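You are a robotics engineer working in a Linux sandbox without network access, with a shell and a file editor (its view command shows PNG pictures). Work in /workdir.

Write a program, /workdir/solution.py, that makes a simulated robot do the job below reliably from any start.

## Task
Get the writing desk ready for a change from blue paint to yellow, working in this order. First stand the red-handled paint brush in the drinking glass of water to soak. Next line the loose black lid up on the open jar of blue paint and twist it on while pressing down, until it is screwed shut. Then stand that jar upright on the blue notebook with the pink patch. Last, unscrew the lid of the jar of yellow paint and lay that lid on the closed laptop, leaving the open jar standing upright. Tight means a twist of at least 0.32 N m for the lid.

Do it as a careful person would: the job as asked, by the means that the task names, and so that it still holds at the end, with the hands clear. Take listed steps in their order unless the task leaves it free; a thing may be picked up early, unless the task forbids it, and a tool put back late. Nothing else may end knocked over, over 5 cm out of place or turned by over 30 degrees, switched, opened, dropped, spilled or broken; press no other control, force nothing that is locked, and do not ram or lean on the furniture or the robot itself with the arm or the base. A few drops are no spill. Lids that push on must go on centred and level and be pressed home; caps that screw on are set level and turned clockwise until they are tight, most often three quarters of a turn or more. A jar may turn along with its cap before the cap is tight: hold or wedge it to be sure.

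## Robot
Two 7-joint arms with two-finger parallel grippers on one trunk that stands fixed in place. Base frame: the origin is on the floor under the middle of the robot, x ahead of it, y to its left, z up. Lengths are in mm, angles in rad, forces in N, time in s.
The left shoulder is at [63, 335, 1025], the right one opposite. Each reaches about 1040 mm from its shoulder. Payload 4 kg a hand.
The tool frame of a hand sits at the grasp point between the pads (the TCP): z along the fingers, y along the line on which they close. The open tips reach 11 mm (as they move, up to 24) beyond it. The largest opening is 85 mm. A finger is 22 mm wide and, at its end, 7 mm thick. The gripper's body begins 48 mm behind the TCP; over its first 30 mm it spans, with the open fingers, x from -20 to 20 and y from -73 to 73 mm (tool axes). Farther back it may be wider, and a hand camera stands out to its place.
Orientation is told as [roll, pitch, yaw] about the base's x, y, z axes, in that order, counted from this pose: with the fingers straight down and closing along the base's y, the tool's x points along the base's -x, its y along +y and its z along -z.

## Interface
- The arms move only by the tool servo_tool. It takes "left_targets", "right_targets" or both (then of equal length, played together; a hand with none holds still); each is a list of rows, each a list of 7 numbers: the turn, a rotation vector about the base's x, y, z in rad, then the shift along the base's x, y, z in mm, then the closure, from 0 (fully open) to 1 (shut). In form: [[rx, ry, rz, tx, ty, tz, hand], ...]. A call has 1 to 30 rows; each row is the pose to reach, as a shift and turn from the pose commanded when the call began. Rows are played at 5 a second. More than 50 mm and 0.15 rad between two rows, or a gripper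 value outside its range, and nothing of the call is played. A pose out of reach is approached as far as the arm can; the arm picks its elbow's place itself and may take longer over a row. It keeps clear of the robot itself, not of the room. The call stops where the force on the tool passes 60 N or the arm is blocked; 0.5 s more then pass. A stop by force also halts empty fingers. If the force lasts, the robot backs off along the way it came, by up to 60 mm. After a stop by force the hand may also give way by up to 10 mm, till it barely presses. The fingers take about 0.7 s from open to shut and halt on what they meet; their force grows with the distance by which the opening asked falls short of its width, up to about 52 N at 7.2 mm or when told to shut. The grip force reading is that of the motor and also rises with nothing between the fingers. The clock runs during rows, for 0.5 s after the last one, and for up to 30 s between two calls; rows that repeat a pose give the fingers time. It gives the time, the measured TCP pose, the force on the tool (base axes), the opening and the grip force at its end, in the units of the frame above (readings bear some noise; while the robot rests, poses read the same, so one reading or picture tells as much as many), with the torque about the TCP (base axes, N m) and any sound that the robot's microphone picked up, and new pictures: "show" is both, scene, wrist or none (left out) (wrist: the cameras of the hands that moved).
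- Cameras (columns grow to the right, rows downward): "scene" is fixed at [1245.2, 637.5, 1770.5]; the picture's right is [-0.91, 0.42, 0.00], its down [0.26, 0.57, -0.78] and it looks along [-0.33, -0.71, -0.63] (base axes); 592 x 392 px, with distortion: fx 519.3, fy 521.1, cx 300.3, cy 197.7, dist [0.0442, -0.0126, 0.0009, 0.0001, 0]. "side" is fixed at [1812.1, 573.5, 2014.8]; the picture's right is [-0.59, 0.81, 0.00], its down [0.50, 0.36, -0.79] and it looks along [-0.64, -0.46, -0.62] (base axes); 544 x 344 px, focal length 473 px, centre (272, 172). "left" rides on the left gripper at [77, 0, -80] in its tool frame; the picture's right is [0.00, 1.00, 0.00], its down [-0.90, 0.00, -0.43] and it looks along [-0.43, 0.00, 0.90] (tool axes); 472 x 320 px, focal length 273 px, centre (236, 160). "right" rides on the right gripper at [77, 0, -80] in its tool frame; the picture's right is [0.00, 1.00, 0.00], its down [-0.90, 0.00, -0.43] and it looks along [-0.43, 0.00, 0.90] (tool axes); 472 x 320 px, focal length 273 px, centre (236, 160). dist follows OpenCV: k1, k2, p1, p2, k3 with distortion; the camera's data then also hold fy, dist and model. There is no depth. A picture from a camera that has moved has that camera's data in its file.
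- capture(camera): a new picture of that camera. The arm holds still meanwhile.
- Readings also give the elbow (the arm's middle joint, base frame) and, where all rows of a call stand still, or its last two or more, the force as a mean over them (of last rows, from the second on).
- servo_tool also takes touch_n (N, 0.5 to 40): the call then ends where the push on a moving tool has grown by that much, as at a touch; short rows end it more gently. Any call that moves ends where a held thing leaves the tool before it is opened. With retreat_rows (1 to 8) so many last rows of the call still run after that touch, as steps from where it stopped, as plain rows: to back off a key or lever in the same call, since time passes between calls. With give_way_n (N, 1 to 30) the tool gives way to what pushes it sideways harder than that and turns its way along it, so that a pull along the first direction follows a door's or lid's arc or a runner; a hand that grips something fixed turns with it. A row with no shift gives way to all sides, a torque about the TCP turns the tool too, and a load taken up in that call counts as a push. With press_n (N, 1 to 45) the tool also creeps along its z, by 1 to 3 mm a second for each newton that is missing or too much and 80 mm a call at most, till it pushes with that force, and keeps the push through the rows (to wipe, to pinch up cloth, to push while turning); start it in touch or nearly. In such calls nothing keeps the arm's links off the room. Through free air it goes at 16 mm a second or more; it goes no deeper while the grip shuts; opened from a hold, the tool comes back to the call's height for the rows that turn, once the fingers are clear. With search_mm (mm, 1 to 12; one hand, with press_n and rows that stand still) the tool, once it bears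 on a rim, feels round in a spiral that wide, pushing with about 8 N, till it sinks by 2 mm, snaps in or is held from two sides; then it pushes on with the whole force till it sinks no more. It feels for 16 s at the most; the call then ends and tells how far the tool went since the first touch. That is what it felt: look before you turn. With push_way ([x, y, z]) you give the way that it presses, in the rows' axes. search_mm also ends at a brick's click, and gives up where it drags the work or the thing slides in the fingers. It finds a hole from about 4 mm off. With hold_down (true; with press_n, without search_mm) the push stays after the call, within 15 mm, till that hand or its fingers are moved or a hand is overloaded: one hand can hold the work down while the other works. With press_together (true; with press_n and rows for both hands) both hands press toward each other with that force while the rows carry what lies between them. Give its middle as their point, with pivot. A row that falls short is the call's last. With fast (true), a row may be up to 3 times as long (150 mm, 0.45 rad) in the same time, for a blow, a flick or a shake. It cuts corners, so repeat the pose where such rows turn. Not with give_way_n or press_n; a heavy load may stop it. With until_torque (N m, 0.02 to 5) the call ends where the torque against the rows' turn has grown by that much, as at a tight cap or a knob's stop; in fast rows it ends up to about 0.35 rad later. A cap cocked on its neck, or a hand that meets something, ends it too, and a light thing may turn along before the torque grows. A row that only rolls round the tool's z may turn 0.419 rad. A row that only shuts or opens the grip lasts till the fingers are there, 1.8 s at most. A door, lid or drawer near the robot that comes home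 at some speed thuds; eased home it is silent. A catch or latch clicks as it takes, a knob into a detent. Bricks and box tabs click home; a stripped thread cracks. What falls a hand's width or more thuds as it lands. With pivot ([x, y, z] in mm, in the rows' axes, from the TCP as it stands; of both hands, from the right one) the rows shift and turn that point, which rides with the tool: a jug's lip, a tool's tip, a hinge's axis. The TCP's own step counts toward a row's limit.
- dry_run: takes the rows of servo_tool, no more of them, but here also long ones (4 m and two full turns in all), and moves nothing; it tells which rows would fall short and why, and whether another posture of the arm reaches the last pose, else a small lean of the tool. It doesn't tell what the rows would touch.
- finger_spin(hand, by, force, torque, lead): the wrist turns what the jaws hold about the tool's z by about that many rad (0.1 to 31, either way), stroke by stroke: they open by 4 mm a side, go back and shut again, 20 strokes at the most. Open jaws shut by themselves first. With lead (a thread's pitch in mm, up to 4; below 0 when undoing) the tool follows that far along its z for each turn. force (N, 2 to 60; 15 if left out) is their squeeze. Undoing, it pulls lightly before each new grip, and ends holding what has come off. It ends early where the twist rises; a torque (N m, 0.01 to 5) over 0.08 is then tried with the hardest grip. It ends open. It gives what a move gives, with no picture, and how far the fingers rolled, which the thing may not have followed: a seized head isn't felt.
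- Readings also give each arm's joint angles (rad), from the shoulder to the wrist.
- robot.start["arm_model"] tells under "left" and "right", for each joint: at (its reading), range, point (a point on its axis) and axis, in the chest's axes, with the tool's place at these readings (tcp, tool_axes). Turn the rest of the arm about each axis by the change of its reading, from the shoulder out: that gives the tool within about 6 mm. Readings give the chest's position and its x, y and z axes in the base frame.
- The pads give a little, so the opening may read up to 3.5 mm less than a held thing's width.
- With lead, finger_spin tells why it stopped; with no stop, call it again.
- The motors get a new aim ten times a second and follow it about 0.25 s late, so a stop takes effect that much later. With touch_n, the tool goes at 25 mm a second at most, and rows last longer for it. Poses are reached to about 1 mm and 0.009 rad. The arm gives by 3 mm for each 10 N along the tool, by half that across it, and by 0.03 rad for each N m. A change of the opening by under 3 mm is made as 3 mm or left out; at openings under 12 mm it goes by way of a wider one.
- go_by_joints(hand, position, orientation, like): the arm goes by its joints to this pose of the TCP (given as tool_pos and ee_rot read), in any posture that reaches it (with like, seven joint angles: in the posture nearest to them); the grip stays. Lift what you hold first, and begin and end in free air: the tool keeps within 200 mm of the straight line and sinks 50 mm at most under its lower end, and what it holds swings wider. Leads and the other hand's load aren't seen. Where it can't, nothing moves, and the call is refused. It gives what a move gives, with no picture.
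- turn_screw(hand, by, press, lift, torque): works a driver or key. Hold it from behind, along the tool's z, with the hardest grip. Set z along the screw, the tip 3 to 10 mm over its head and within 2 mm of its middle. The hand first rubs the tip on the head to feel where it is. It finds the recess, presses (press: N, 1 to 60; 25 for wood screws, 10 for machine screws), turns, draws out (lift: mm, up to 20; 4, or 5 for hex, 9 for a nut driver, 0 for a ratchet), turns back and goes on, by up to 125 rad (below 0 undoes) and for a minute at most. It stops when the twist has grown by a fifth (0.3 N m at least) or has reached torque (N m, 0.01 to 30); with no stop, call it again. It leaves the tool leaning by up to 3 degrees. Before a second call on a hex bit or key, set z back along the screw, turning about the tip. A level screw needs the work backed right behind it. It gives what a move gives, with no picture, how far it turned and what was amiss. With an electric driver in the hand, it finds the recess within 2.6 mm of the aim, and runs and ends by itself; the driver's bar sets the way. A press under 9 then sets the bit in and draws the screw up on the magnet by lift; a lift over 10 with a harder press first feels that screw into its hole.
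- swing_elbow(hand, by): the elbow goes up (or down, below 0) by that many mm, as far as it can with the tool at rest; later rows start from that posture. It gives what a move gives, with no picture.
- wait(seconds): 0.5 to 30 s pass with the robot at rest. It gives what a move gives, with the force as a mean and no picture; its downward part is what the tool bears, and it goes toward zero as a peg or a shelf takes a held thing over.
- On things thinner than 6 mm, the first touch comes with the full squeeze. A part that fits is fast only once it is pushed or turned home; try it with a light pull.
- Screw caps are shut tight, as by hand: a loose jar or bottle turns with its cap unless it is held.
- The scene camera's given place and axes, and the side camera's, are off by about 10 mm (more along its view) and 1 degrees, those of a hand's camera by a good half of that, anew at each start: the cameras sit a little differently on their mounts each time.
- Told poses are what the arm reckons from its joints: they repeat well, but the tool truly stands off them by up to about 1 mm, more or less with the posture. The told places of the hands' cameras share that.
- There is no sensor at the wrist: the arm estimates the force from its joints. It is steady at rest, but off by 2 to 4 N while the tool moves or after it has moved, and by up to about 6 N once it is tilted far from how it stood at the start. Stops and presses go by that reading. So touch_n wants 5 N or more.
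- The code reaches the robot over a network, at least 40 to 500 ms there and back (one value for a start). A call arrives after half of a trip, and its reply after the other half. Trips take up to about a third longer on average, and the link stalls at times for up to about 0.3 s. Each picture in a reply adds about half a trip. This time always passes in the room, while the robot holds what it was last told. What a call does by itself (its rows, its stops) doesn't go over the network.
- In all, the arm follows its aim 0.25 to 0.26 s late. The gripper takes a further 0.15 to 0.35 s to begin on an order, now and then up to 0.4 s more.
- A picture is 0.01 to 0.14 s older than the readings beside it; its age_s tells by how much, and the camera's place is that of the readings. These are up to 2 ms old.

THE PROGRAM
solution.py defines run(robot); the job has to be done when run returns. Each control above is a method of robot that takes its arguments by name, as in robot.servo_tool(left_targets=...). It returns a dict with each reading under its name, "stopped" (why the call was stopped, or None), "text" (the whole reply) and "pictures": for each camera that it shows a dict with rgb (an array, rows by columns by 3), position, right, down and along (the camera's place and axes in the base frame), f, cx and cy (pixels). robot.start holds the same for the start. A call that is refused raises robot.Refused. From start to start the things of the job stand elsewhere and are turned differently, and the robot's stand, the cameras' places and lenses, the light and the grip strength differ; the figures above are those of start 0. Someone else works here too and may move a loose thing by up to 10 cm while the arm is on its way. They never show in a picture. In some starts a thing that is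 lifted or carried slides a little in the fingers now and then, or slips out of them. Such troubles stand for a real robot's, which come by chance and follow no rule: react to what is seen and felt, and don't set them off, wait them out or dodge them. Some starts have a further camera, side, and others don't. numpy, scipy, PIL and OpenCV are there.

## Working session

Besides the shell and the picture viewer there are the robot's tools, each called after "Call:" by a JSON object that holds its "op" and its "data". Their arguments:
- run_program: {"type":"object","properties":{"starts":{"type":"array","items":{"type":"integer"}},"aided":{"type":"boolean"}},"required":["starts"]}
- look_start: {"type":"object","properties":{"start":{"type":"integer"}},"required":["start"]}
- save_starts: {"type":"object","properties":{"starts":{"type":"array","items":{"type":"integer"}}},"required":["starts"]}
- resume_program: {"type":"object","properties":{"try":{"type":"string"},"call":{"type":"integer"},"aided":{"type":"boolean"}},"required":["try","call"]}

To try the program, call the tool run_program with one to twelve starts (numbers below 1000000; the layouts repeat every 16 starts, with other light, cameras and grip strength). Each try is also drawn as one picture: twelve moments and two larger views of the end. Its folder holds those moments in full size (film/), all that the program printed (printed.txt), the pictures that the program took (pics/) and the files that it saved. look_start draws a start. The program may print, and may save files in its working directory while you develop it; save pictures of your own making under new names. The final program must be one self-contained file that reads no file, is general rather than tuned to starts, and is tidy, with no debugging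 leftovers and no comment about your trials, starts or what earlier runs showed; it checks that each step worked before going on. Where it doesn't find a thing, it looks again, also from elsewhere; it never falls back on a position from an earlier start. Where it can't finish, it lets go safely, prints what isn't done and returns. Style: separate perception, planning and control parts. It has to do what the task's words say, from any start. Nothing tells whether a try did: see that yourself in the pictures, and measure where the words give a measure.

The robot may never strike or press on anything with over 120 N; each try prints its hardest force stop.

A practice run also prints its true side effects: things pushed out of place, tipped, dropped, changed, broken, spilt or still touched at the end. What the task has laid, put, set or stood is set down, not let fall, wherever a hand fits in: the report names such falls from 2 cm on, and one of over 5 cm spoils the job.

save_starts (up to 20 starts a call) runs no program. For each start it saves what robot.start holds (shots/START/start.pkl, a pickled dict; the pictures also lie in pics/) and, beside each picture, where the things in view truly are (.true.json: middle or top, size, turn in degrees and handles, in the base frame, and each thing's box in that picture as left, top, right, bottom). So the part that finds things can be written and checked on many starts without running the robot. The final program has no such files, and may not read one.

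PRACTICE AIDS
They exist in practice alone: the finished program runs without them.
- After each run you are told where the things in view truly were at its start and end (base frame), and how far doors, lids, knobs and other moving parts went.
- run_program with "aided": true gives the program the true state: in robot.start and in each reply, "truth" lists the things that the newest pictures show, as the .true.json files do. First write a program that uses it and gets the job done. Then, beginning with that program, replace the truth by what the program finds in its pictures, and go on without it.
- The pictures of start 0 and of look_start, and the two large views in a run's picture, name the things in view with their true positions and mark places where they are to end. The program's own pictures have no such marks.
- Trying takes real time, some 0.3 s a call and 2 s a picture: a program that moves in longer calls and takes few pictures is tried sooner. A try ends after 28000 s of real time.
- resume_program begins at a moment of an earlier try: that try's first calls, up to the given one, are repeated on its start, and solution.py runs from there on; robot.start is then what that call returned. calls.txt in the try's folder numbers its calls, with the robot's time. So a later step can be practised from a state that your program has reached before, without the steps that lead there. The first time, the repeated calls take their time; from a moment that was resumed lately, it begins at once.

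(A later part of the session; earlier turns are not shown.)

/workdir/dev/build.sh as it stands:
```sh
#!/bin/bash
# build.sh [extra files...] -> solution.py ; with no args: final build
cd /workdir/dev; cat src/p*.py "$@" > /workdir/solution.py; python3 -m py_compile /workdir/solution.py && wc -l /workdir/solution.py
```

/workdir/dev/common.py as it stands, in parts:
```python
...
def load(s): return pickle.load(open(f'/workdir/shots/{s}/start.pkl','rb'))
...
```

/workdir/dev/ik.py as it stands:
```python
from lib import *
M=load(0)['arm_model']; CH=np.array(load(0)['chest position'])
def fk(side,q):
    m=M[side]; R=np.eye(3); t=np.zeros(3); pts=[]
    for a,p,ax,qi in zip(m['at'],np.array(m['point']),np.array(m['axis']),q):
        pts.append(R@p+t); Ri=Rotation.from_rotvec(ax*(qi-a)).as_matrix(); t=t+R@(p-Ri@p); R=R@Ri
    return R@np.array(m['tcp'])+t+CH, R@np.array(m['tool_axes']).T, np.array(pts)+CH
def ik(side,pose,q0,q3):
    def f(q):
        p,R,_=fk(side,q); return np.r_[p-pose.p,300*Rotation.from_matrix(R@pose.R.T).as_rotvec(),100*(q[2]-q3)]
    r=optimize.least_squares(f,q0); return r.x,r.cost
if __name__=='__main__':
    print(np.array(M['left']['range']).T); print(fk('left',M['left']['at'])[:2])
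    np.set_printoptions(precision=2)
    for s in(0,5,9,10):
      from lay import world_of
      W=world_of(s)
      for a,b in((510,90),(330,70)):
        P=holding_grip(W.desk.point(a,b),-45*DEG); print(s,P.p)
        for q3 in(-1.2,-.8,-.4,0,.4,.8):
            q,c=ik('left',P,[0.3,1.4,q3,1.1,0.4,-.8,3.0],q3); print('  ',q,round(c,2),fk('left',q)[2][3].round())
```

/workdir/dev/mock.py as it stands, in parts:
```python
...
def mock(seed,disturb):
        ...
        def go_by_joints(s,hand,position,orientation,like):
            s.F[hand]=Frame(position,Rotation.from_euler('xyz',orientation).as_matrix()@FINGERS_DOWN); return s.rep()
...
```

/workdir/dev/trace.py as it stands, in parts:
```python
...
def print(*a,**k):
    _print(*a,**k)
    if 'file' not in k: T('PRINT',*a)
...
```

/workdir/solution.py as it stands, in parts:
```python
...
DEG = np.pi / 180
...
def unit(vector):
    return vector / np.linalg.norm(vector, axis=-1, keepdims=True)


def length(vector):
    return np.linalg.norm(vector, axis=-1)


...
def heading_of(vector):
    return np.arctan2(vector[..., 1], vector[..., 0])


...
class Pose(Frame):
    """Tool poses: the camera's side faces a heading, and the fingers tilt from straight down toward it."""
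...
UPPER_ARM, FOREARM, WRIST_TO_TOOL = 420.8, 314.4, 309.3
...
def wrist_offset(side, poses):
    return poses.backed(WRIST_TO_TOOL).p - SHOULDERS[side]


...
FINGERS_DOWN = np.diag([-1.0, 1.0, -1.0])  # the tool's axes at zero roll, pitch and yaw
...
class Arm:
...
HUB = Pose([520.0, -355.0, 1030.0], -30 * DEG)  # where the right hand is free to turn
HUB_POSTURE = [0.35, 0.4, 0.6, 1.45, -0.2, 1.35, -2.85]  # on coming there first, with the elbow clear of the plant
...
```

View /workdir/view/plant.png

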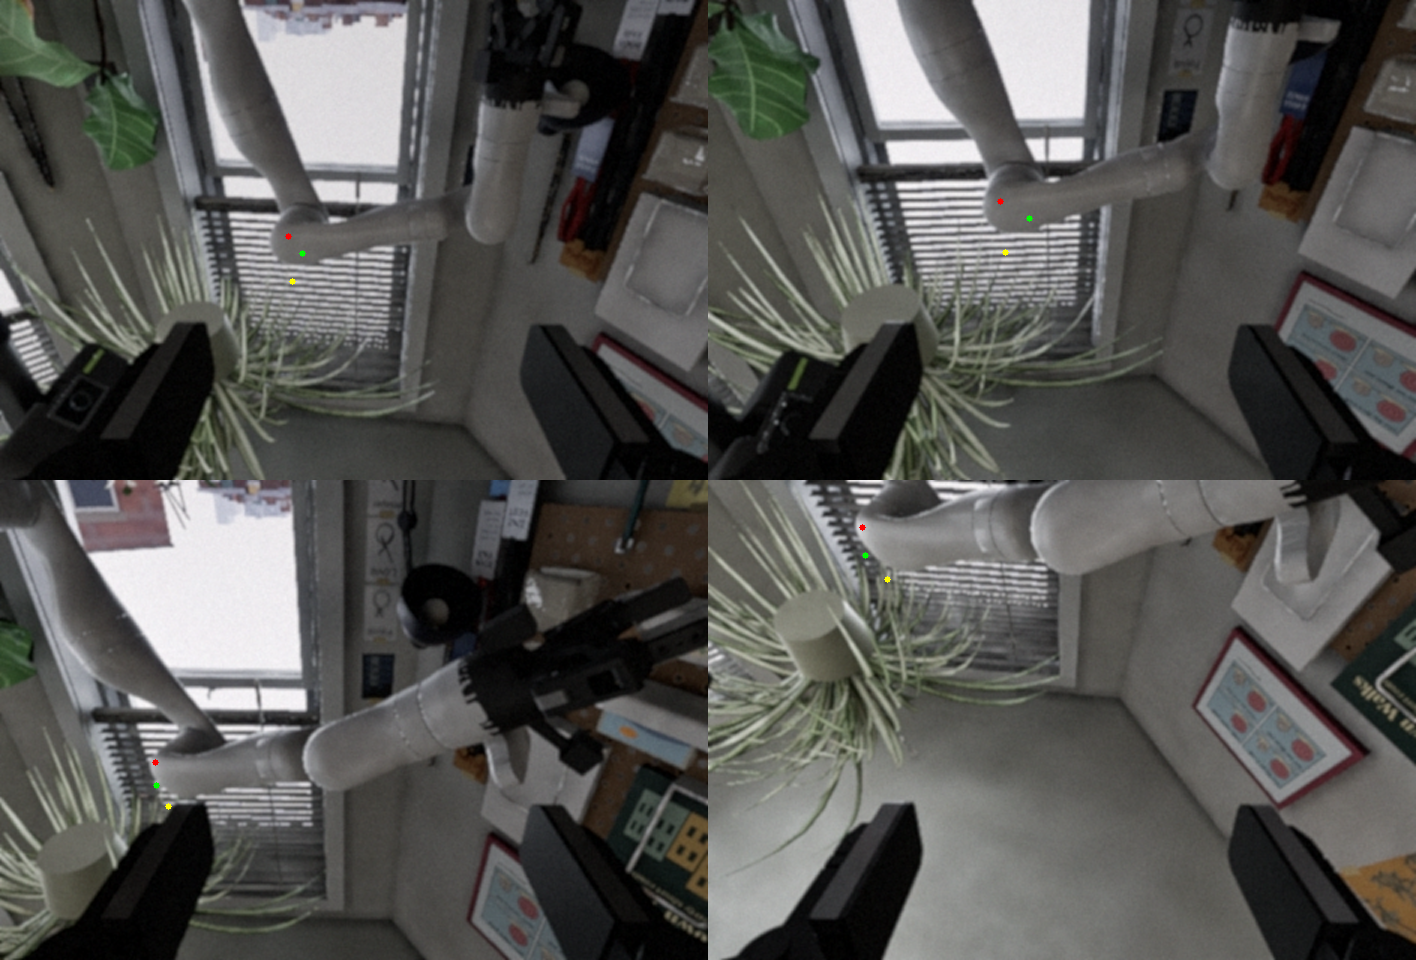

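```bash
cd /workdir/dev; python3 - <<E
import pickle,glob
S={int(f.split('/')[-2]):pickle.load(open(f,'rb'))['right_joint angles'] for f in glob.glob('/workdir/shots/*/start.pkl')}
M=pickle.load(open('/workdir/shots/7045/start.pkl','rb'))['arm_model']['right']
S={k:[float(x) for x in v] for k,v in sorted(S.items()) if v[1]<.34}
open('x7.py','w').write('''

STARTS=%r
M=%r
def fk(q):
    R=np.eye(3); t=np.zeros(3)
    for a,p,x,v in zip(M['at'],np.array(M['point']),np.array(M['axis']),q):
        Q=Rotation.from_rotvec(unit(x)*(v-a)).as_matrix(); t=R@(p-Q@p)+t; R=R@Q
    return R@M['tcp']+t+[0,0,1024.8],R@np.array(M['tool_axes']).T
def run(robot):
    def go(q):
        p,R=fk(q)
        try: r=robot.go_by_joints(hand='right',position=p.tolist(),orientation=Rotation.from_matrix(R@FINGERS_DOWN).as_euler('xyz').tolist(),like=list(map(float,q)))
        except robot.Refused as e: return 'REF '+str(e)[:40]
        d=np.array(r['right_joint angles'])-q
        return ('BLOCK' if r['stopped'] else 'ok')+('' if not r['stopped'] and abs(d).max()<.04 else ' e%%s q%%s'%%(np.round(r['right_elbow']).astype(int),np.round(r['right_joint angles'][:3],2)))
    print(go([-.2,.15,-.1,1.6,0,1.35,-2.9]),go([.3,.15,.5,1.6,0,1.35,-2.9]),go(HUB_POSTURE))
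    for n,q in STARTS.items(): print(n,go(q),'|',go(HUB_POSTURE),end='; ')
    print()
    for q1 in (.2,0,-.2,-.4,-.6):
        for az in (.1,-.4):
            Q=lambda q2:[q1,q2,q1-az,1.5,0,1.64-q2,-2.5]
            go(Q(.5)); print('q1',q1,'az',az,go(Q(0.02)),end='; '); go(Q(.5))
'''%(S,{k:M[k] for k in('at','point','axis','tcp','tool_axes')}))
print(len(S))
E
./build.sh x7.py
```

```text
21
1866 /workdir/solution.py
```

Call:
{"op": "resume_program", "data": {"try": "058_start7045", "call": 1}}

```text
start 7045: the program ran to its end; ended at 167 s after 75 calls; force stops 0; side effects: plant chain tuft13b is still touched; picture: runs/061_start7045/film.png
truly, at the start (base frame, mm): paint brush middle [398.0, -462.0, 776.0], turned -135.0 degrees; water glass top [714.0, -416.0, 770.0], turned 89.0 degrees; paint jar middle [639.0, -337.0, 795.0], turned -148.0 degrees; notebook middle [470.0, -470.0, 766.0], turned 138.0 degrees; paint jar middle [715.0, -163.0, 795.0], turned 135.0 degrees; laptop middle [916.0, -237.0, 766.0], turned -136.0 degrees; desk lamp arm middle [551.0, -667.0, 1034.0], turned to -0.3 degrees (shut -10.0, open 80.0); desk lamp head middle [613.0, -611.0, 1223.0], turned to 0.0 degrees (shut -50.0, open 10.0); potted snake plant middle [304.0, -776.0, 895.0], turned 135.0 degrees; desk lamp switch middle [527.0, -599.0, 795.0], turned to -0.0 degrees (shut 0.0, open 50.0); charm drawing middle [497.0, -808.0, 1009.0], turned 171.0 degrees; charm drawing middle [496.0, -808.0, 1145.0], turned 171.0 degrees; stone middle [234.0, -742.0, 807.0], turned 171.0 degrees; desk lamp middle [547.0, -625.0, 789.0], turned 135.0 degrees; lid middle [545.0, -318.0, 769.0], turned 134.0 degrees; charm drawing middle [495.0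, -807.0, 1284.0], turned 171.0 degrees
truly, at the end (base frame, mm): paint brush middle [398.0, -462.0, 776.0], turned -135.0 degrees; water glass top [714.0, -416.0, 770.0], turned 89.0 degrees; paint jar middle [639.0, -337.0, 795.0], turned -148.0 degrees; notebook middle [470.0, -470.0, 766.0], turned 138.0 degrees; paint jar middle [715.0, -163.0, 795.0], turned 135.0 degrees; laptop middle [916.0, -237.0, 766.0], turned -136.0 degrees; desk lamp arm middle [551.0, -667.0, 1034.0], turned to -0.3 degrees (shut -10.0, open 80.0); desk lamp switch middle [527.0, -599.0, 795.0], turned to -0.0 degrees (shut 0.0, open 50.0); desk lamp middle [547.0, -625.0, 789.0], turned 135.0 degrees; desk tray middle [615.0, -608.0, 783.0], turned 135.0 degrees; glasses case middle [685.0, -620.0, 784.0], turned 139.0 degrees; drinking glass middle [714.0, -416.0, 823.0], turned 89.0 degrees; lid middle [545.0, -318.0, 769.0], turned 134.0 degrees; charm drawing middle [497.0, -808.0, 1009.0], turned 171.0 degrees; desk lamp head middle [613.0, -611.0, 1223.0], turned to 0.0 degrees (shut -50.0, open 10.0); binder clip jaw middle [781.0, -542.0, 1139.0], turned to -0.0 degrees (shut 0.0, open 30.0)
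truly, parts that move: desk lamp arm turns from -10 (shut) to 80 (open) degrees: -0.3 at the start, -0.3 to -0.3 on the way, -0.3 at the end; desk lamp head turns from -50 (shut) to 10 (open) degrees: 0 at the start, 0 to 0 on the way, 0 at the end; desk lamp switch turns from 0 (shut) to 50 (open) degrees: -0 at the start, -0 to -0 on the way, -0 at the end; binder clip jaw turns from 0 (shut) to 30 (open) degrees: -0 at the start, -0 to -0 on the way, -0 at the end; binder clip jaw turns from 0 (shut) to 30 (open) degrees: -0 at the start, -0 to -0 on the way, -0 at the end; binder clip jaw turns from 0 (shut) to 30 (open) degrees: -0 at the start, -0 to -0 on the way, -0 at the end
BLOCK e[ 150 -355 1435] q[-0.22  0.22 -0.12] ok ok
0 ok | ok; 1 ok | ok; 2 ok | ok; 6 ok | BLOCK e[ 165 -325 1432] q[0.11 0.24 0.54]; 7 BLOCK e[ 178 -338 1429] q[-0.01  0.28  0.58] | ok; 9 ok | BLOCK e[ 162 -316 1433] q[0.2  0.24 0.59]; 10 ok | BLOCK e[ 163 -319 1433] q[0.17 0.24 0.57]; 7045 ok e[  56 -334 1446] q[-0.37 -0.01  0.14] | ok; 7061 ok | ok; 7077 ok | ok; 7093 ok | ok; 7109 ok | ok; 7125 ok | ok; 7141 ok | ok; 7173 BLOCK e[ 173 -312 1430] q[0.22 0.26 0.63] | ok; 7189 BLOCK e[ 172 -302 1430] q[0.3  0.26 0.77] | ok; 7205 ok | ok; 7221 ok | ok; 7317 ok | ok; 7333 BLOCK e[ 175 -311 1429] q[0.22 0.27 0.63] | ok; 7349 ok e[  79 -338 1445] q[-0.14  0.04  0.4 ] | ok; 
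q1 0.2 az 0.1 ok e[  68 -334 1446] q[0.24 0.01 0.14]; q1 0.2 az -0.4 ok; q1 0 az 0.1 ok; q1 0 az -0.4 ok e[  70 -336 1445] q[0.04 0.02 0.44]; q1 -0.2 az 0.1 ok; q1 -0.2 az -0.4 ok e[  68 -337 1445] q[-0.15  0.02  0.25]; q1 -0.4 az 0.1 ok e[  61 -337 1446] q[-0.34  0.01 -0.44]; q1 -0.4 az -0.4 ok; q1 -0.6 az 0.1 ok e[  59 -337 1446] q[-0.52  0.01 -0.62]; q1 -0.6 az -0.4 ok e[  62 -337 1446] q[-0.54  0.02 -0.13];
```

```bash
cd /workdir; cp dev/final_v6.py solution.py; cat runs/$(ls runs | tail -1)/printed.txt | head -c 3000
```

```text
BLOCK e[ 150 -355 1435] q[-0.22  0.22 -0.12] ok ok
0 ok | ok; 1 ok | ok; 2 ok | ok; 6 ok | BLOCK e[ 165 -325 1432] q[0.11 0.24 0.54]; 7 BLOCK e[ 178 -338 1429] q[-0.01  0.28  0.58] | ok; 9 ok | BLOCK e[ 162 -316 1433] q[0.2  0.24 0.59]; 10 ok | BLOCK e[ 163 -319 1433] q[0.17 0.24 0.57]; 7045 ok e[  56 -334 1446] q[-0.37 -0.01  0.14] | ok; 7061 ok | ok; 7077 ok | ok; 7093 ok | ok; 7109 ok | ok; 7125 ok | ok; 7141 ok | ok; 7173 BLOCK e[ 173 -312 1430] q[0.22 0.26 0.63] | ok; 7189 BLOCK e[ 172 -302 1430] q[0.3  0.26 0.77] | ok; 7205 ok | ok; 7221 ok | ok; 7317 ok | ok; 7333 BLOCK e[ 175 -311 1429] q[0.22 0.27 0.63] | ok; 7349 ok e[  79 -338 1445] q[-0.14  0.04  0.4 ] | ok; 
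q1 0.2 az 0.1 ok e[  68 -334 1446] q[0.24 0.01 0.14]; q1 0.2 az -0.4 ok; q1 0 az 0.1 ok; q1 0 az -0.4 ok e[  70 -336 1445] q[0.04 0.02 0.44]; q1 -0.2 az 0.1 ok; q1 -0.2 az -0.4 ok e[  68 -337 1445] q[-0.15  0.02  0.25]; q1 -0.4 az 0.1 ok e[  61 -337 1446] q[-0.34  0.01 -0.44]; q1 -0.4 az -0.4 ok; q1 -0.6 az 0.1 ok e[  59 -337 1446] q[-0.52  0.01 -0.62]; q1 -0.6 az -0.4 ok e[  62 -337 1446] q[-0.54  0.02 -0.13]; 
```

```bash
cd /workdir/dev; export OMP_NUM_THREADS=1; cp final_v5.py ../solution.py; cat > t43.py <<E
from ik import *
np.set_printoptions(precision=2,suppress=True,linewidth=200)
for P in ([375,-440,1085],[360,-440,1080],[350,-450,1080],[350,-420,1070]):
  for q3 in (1.2,1.4,1.6):
    q,c=ik('right',Pose(np.array(P,float),-180*DEG),[0.9,.15,q3,1.6,-.1,1.45,-2.6],q3); print(P,q,round(c,3),fk('right',q)[2][3].round())
for q3 in (1.0,1.2,1.4):
    q,c=ik('right',Pose(HUB.p,-180*DEG),[0.6,.5,q3,1.4,-.4,1.35,-2.8],q3); print(q,round(c,3),fk('right',q)[2][3].round())
import mock,traceback,collections
worst=collections.defaultdict(lambda:(0,))
R0=Arm.rows
def rows(s,poses):
    if s.side=='right':
        w=wrist_offset('right',poses); span=length(w); sl=(np.arcsin(w[:,2]/span)+np.arccos(np.clip((UPPER_ARM**2+span**2-FOREARM**2)/(2*UPPER_ARM*span),-1,1)))/DEG; i=sl.argmax()
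        k='/'.join(f.name for f in traceback.extract_stack()[-6:-3]); worst[k]=max(worst[k],(round(sl[i],1),round(float(heading_of(w[i])),2),tuple(poses.p[i].round().astype(int).tolist())))
    return R0(s,poses)
Arm.rows=rows
for s in (1109,1125): mock.mock(s,False)
for k,v in sorted(worst.items(),key=lambda kv:-kv[1][0])[:9]: print(k,v)
E
python3 t43.py
```

```text
[375, -440, 1085] [ 0.76  0.07  1.2   1.7  -0.07  1.41 -2.7 ] 0.0 [  92. -312. 1444.]
[375, -440, 1085] [ 0.91  0.11  1.4   1.71 -0.1   1.42 -2.64] 0.0 [  99. -297. 1443.]
[375, -440, 1085] [ 0.99  0.21  1.6   1.71 -0.21  1.44 -2.5 ] 0.0 [ 121. -259. 1435.]
[360, -440, 1080] [ 0.83 -0.01  1.2   1.75  0.01  1.39 -2.77] 0.0 [  69. -334. 1446.]
[360, -440, 1080] [ 1.04 -0.02  1.4   1.75  0.02  1.39 -2.78] 0.0 [  68. -337. 1446.]
[360, -440, 1080] [ 1.22 -0.01  1.6   1.75  0.01  1.39 -2.76] 0.856 [  72. -333. 1446.]
[350, -450, 1080] [ 0.83 -0.04  1.2   1.77  0.04  1.39 -2.77] 0.0 [  59. -345. 1445.]
[350, -450, 1080] [ 1.12 -0.13  1.4   1.77  0.13  1.4  -2.89] 0.0 [  48. -380. 1443.]
[350, -450, 1080] [ 1.18 -0.01  1.6   1.75  0.01  1.4  -2.72] 13.648 [  72. -334. 1446.]
[350, -420, 1070] [ 0.98 -0.1   1.2   1.82  0.1   1.36 -2.95] 0.0 [  47. -367. 1444.]
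[350, -420, 1070] [ 1.27 -0.2   1.38  1.81  0.2   1.39 -3.08] 10.122 [  47. -408. 1438.]
[350, -420, 1070] [ 1.27 -0.02  1.59  1.79  0.02  1.38 -2.82] 58.918 [  71. -334. 1446.]
[ 0.57  0.5   1.    1.46 -0.42  1.41 -2.7 ] 0.0 [ 238. -227. 1392.]
[ 0.65  0.57  1.2   1.46 -0.53  1.47 -2.59] 0.0 [ 251. -197. 1376.]
[ 0.71  0.67  1.4   1.47 -0.66  1.55 -2.48] 0.0 [ 270. -165. 1351.]
1109 L5 g(335,267) b(337,158) [blue jar t8 z12>(377,77)] lean-55 [blue jar t0 z35>(137,133)] [lid lid t6 z16>(441,85)] [lid lid t8 z41>(511,238)] DONE 19s
1125 L5 g(337,259) b(338,150) [blue jar t8 z12>(365,81)] lean-37 [blue jar t0 z35>(142,125)] [lid lid t6 z17>(501,201)] DONE 9s
soak_brush/take_brush/travel (np.float64(73.4), 0.15, (462, -369, 899))
look_round/survey/travel (np.float64(72.8), 0.43, (477, -256, 1003))
survey/stand_back/travel (np.float64(70.8), -0.17, (464, -404, 950))
soak_brush/stand_brush/travel (np.float64(70.1), -0.04, (565, -437, 926))
mock/work/get_ready (np.float64(68.8), -0.04, (520, -355, 1030))
work/get_ready/jump (np.float64(68.7), -0.04, (520, -355, 1030))
soak_brush/take_brush/approach (np.float64(65.0), -0.42, (437, -500, 884))
work/soak_brush/stand_brush (np.float64(63.9), 0.05, (734, -423, 1087))
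carry/release/release (np.float64(63.7), -0.28, (480, -455, 899))
```

```bash
cd /workdir; wc -l dev/src/*; cat dev/x7.py
```

```text
  240 dev/src/p1_geometry.py
  460 dev/src/p2_perception.py
  502 dev/src/p3_planning.py
  166 dev/src/p4_control.py
  324 dev/src/p5_skills.py
  151 dev/src/p6_job.py
 1843 total


STARTS={0: [0.297, 0.202, 0.867, 1.527, -0.155, 1.484, -2.566], 1: [0.506, 0.302, 1.122, 1.604, -0.276, 1.408, -2.498], 2: [0.447, 0.22, 1.075, 1.555, -0.194, 1.48, -2.505], 6: [-0.173, 0.115, 0.457, 1.6, -0.052, 1.438, -2.508], 7: [-0.112, 0.333, 0.597, 1.438, -0.187, 1.428, -2.433], 9: [0.099, 0.141, 0.641, 1.522, -0.086, 1.504, -2.601], 10: [-0.014, 0.122, 0.531, 1.522, -0.063, 1.513, -2.597], 7045: [-0.48, -0.002, 0.019, 1.775, 0.0, 1.368, -2.644], 7061: [-0.021, 0.178, 0.778, 1.503, -0.124, 1.511, -2.344], 7077: [-0.342, 0.178, 0.37, 1.677, -0.066, 1.3, -2.416], 7093: [-0.489, 0.309, 0.106, 1.569, -0.035, 1.265, -2.543], 7109: [-0.131, 0.195, 0.52, 1.735, -0.103, 1.239, -2.466], 7125: [-0.073, 0.136, 0.501, 1.525, -0.065, 1.496, -2.566], 7141: [0.154, 0.316, 0.944, 1.375, -0.255, 1.576, -2.375], 7173: [0.117, 0.15, 0.648, 1.522, -0.091, 1.499, -2.609], 7189: [0.307, 0.197, 0.873, 1.587, -0.152, 1.431, -2.566], 7205: [-0.07, 0.052, 0.436, 1.759, -0.024, 1.333, -2.628], 7221: [0.36, 0.325, 1.002, 1.48, -0.272, 1.485, -2.501], 7317: [0.906, 0.333, 1.625, 1.737, -0.337, 1.431, -2.368], 7333: [0.115, 0.15, 0.648, 1.538, -0.091, 1.484, -2.608], 7349: [-0.173, 0.04, 0.354, 1.929, -0.016, 1.175, -2.609]}
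M={'at': [-0.47927, -0.00175, 0.01833, 1.77483, 0.00035, 1.36886, -2.64435], 'point': [[60.0, -330.0, -128.4], [57.5, -334.8, 0.0], [54.3, -340.3, 210.4], [57.0, -334.5, 420.8], [239.4, -426.3, 378.9], [330.7, -475.7, 357.6], [330.7, -475.6, 190.2]], 'axis': [[0.0, 0.0, 1.0], [0.4611, 0.8874, 0.0], [0.0016, -0.0008, -1.0], [0.4773, 0.8787, 0.0], [-0.8608, 0.4676, 0.2008], [0.4773, 0.8788, -0.0003], [0.0003, 0.0002, 1.0]], 'tcp': [330.7, -475.6, 48.1], 'tool_axes': [[-1.0, 0.0003, 0.0003], [0.0003, 1.0, -0.0002], [-0.0003, -0.0002, -1.0]]}
def fk(q):
    R=np.eye(3); t=np.zeros(3)
    for a,p,x,v in zip(M['at'],np.array(M['point']),np.array(M['axis']),q):
        Q=Rotation.from_rotvec(unit(x)*(v-a)).as_matrix(); t=R@(p-Q@p)+t; R=R@Q
    return R@M['tcp']+t+[0,0,1024.8],R@np.array(M['tool_axes']).T
def run(robot):
    def go(q):
        p,R=fk(q)
        try: r=robot.go_by_joints(hand='right',position=p.tolist(),orientation=Rotation.from_matrix(R@FINGERS_DOWN).as_euler('xyz').tolist(),like=list(map(float,q)))
        except robot.Refused as e: return 'REF '+str(e)[:40]
        d=np.array(r['right_joint angles'])-q
        return ('BLOCK' if r['stopped'] else 'ok')+('' if not r['stopped'] and abs(d).max()<.04 else ' e%s q%s'%(np.round(r['right_elbow']).astype(int),np.round(r['right_joint angles'][:3],2)))
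    print(go([-.2,.15,-.1,1.6,0,1.35,-2.9]),go([.3,.15,.5,1.6,0,1.35,-2.9]),go(HUB_POSTURE))
    for n,q in STARTS.items(): print(n,go(q),'|',go(HUB_POSTURE),end='; ')
    print()
    for q1 in (.2,0,-.2,-.4,-.6):
        for az in (.1,-.4):
            Q=lambda q2:[q1,q2,q1-az,1.5,0,1.64-q2,-2.5]
            go(Q(.5)); print('q1',q1,'az',az,go(Q(0.02)),end='; '); go(Q(.5))
```

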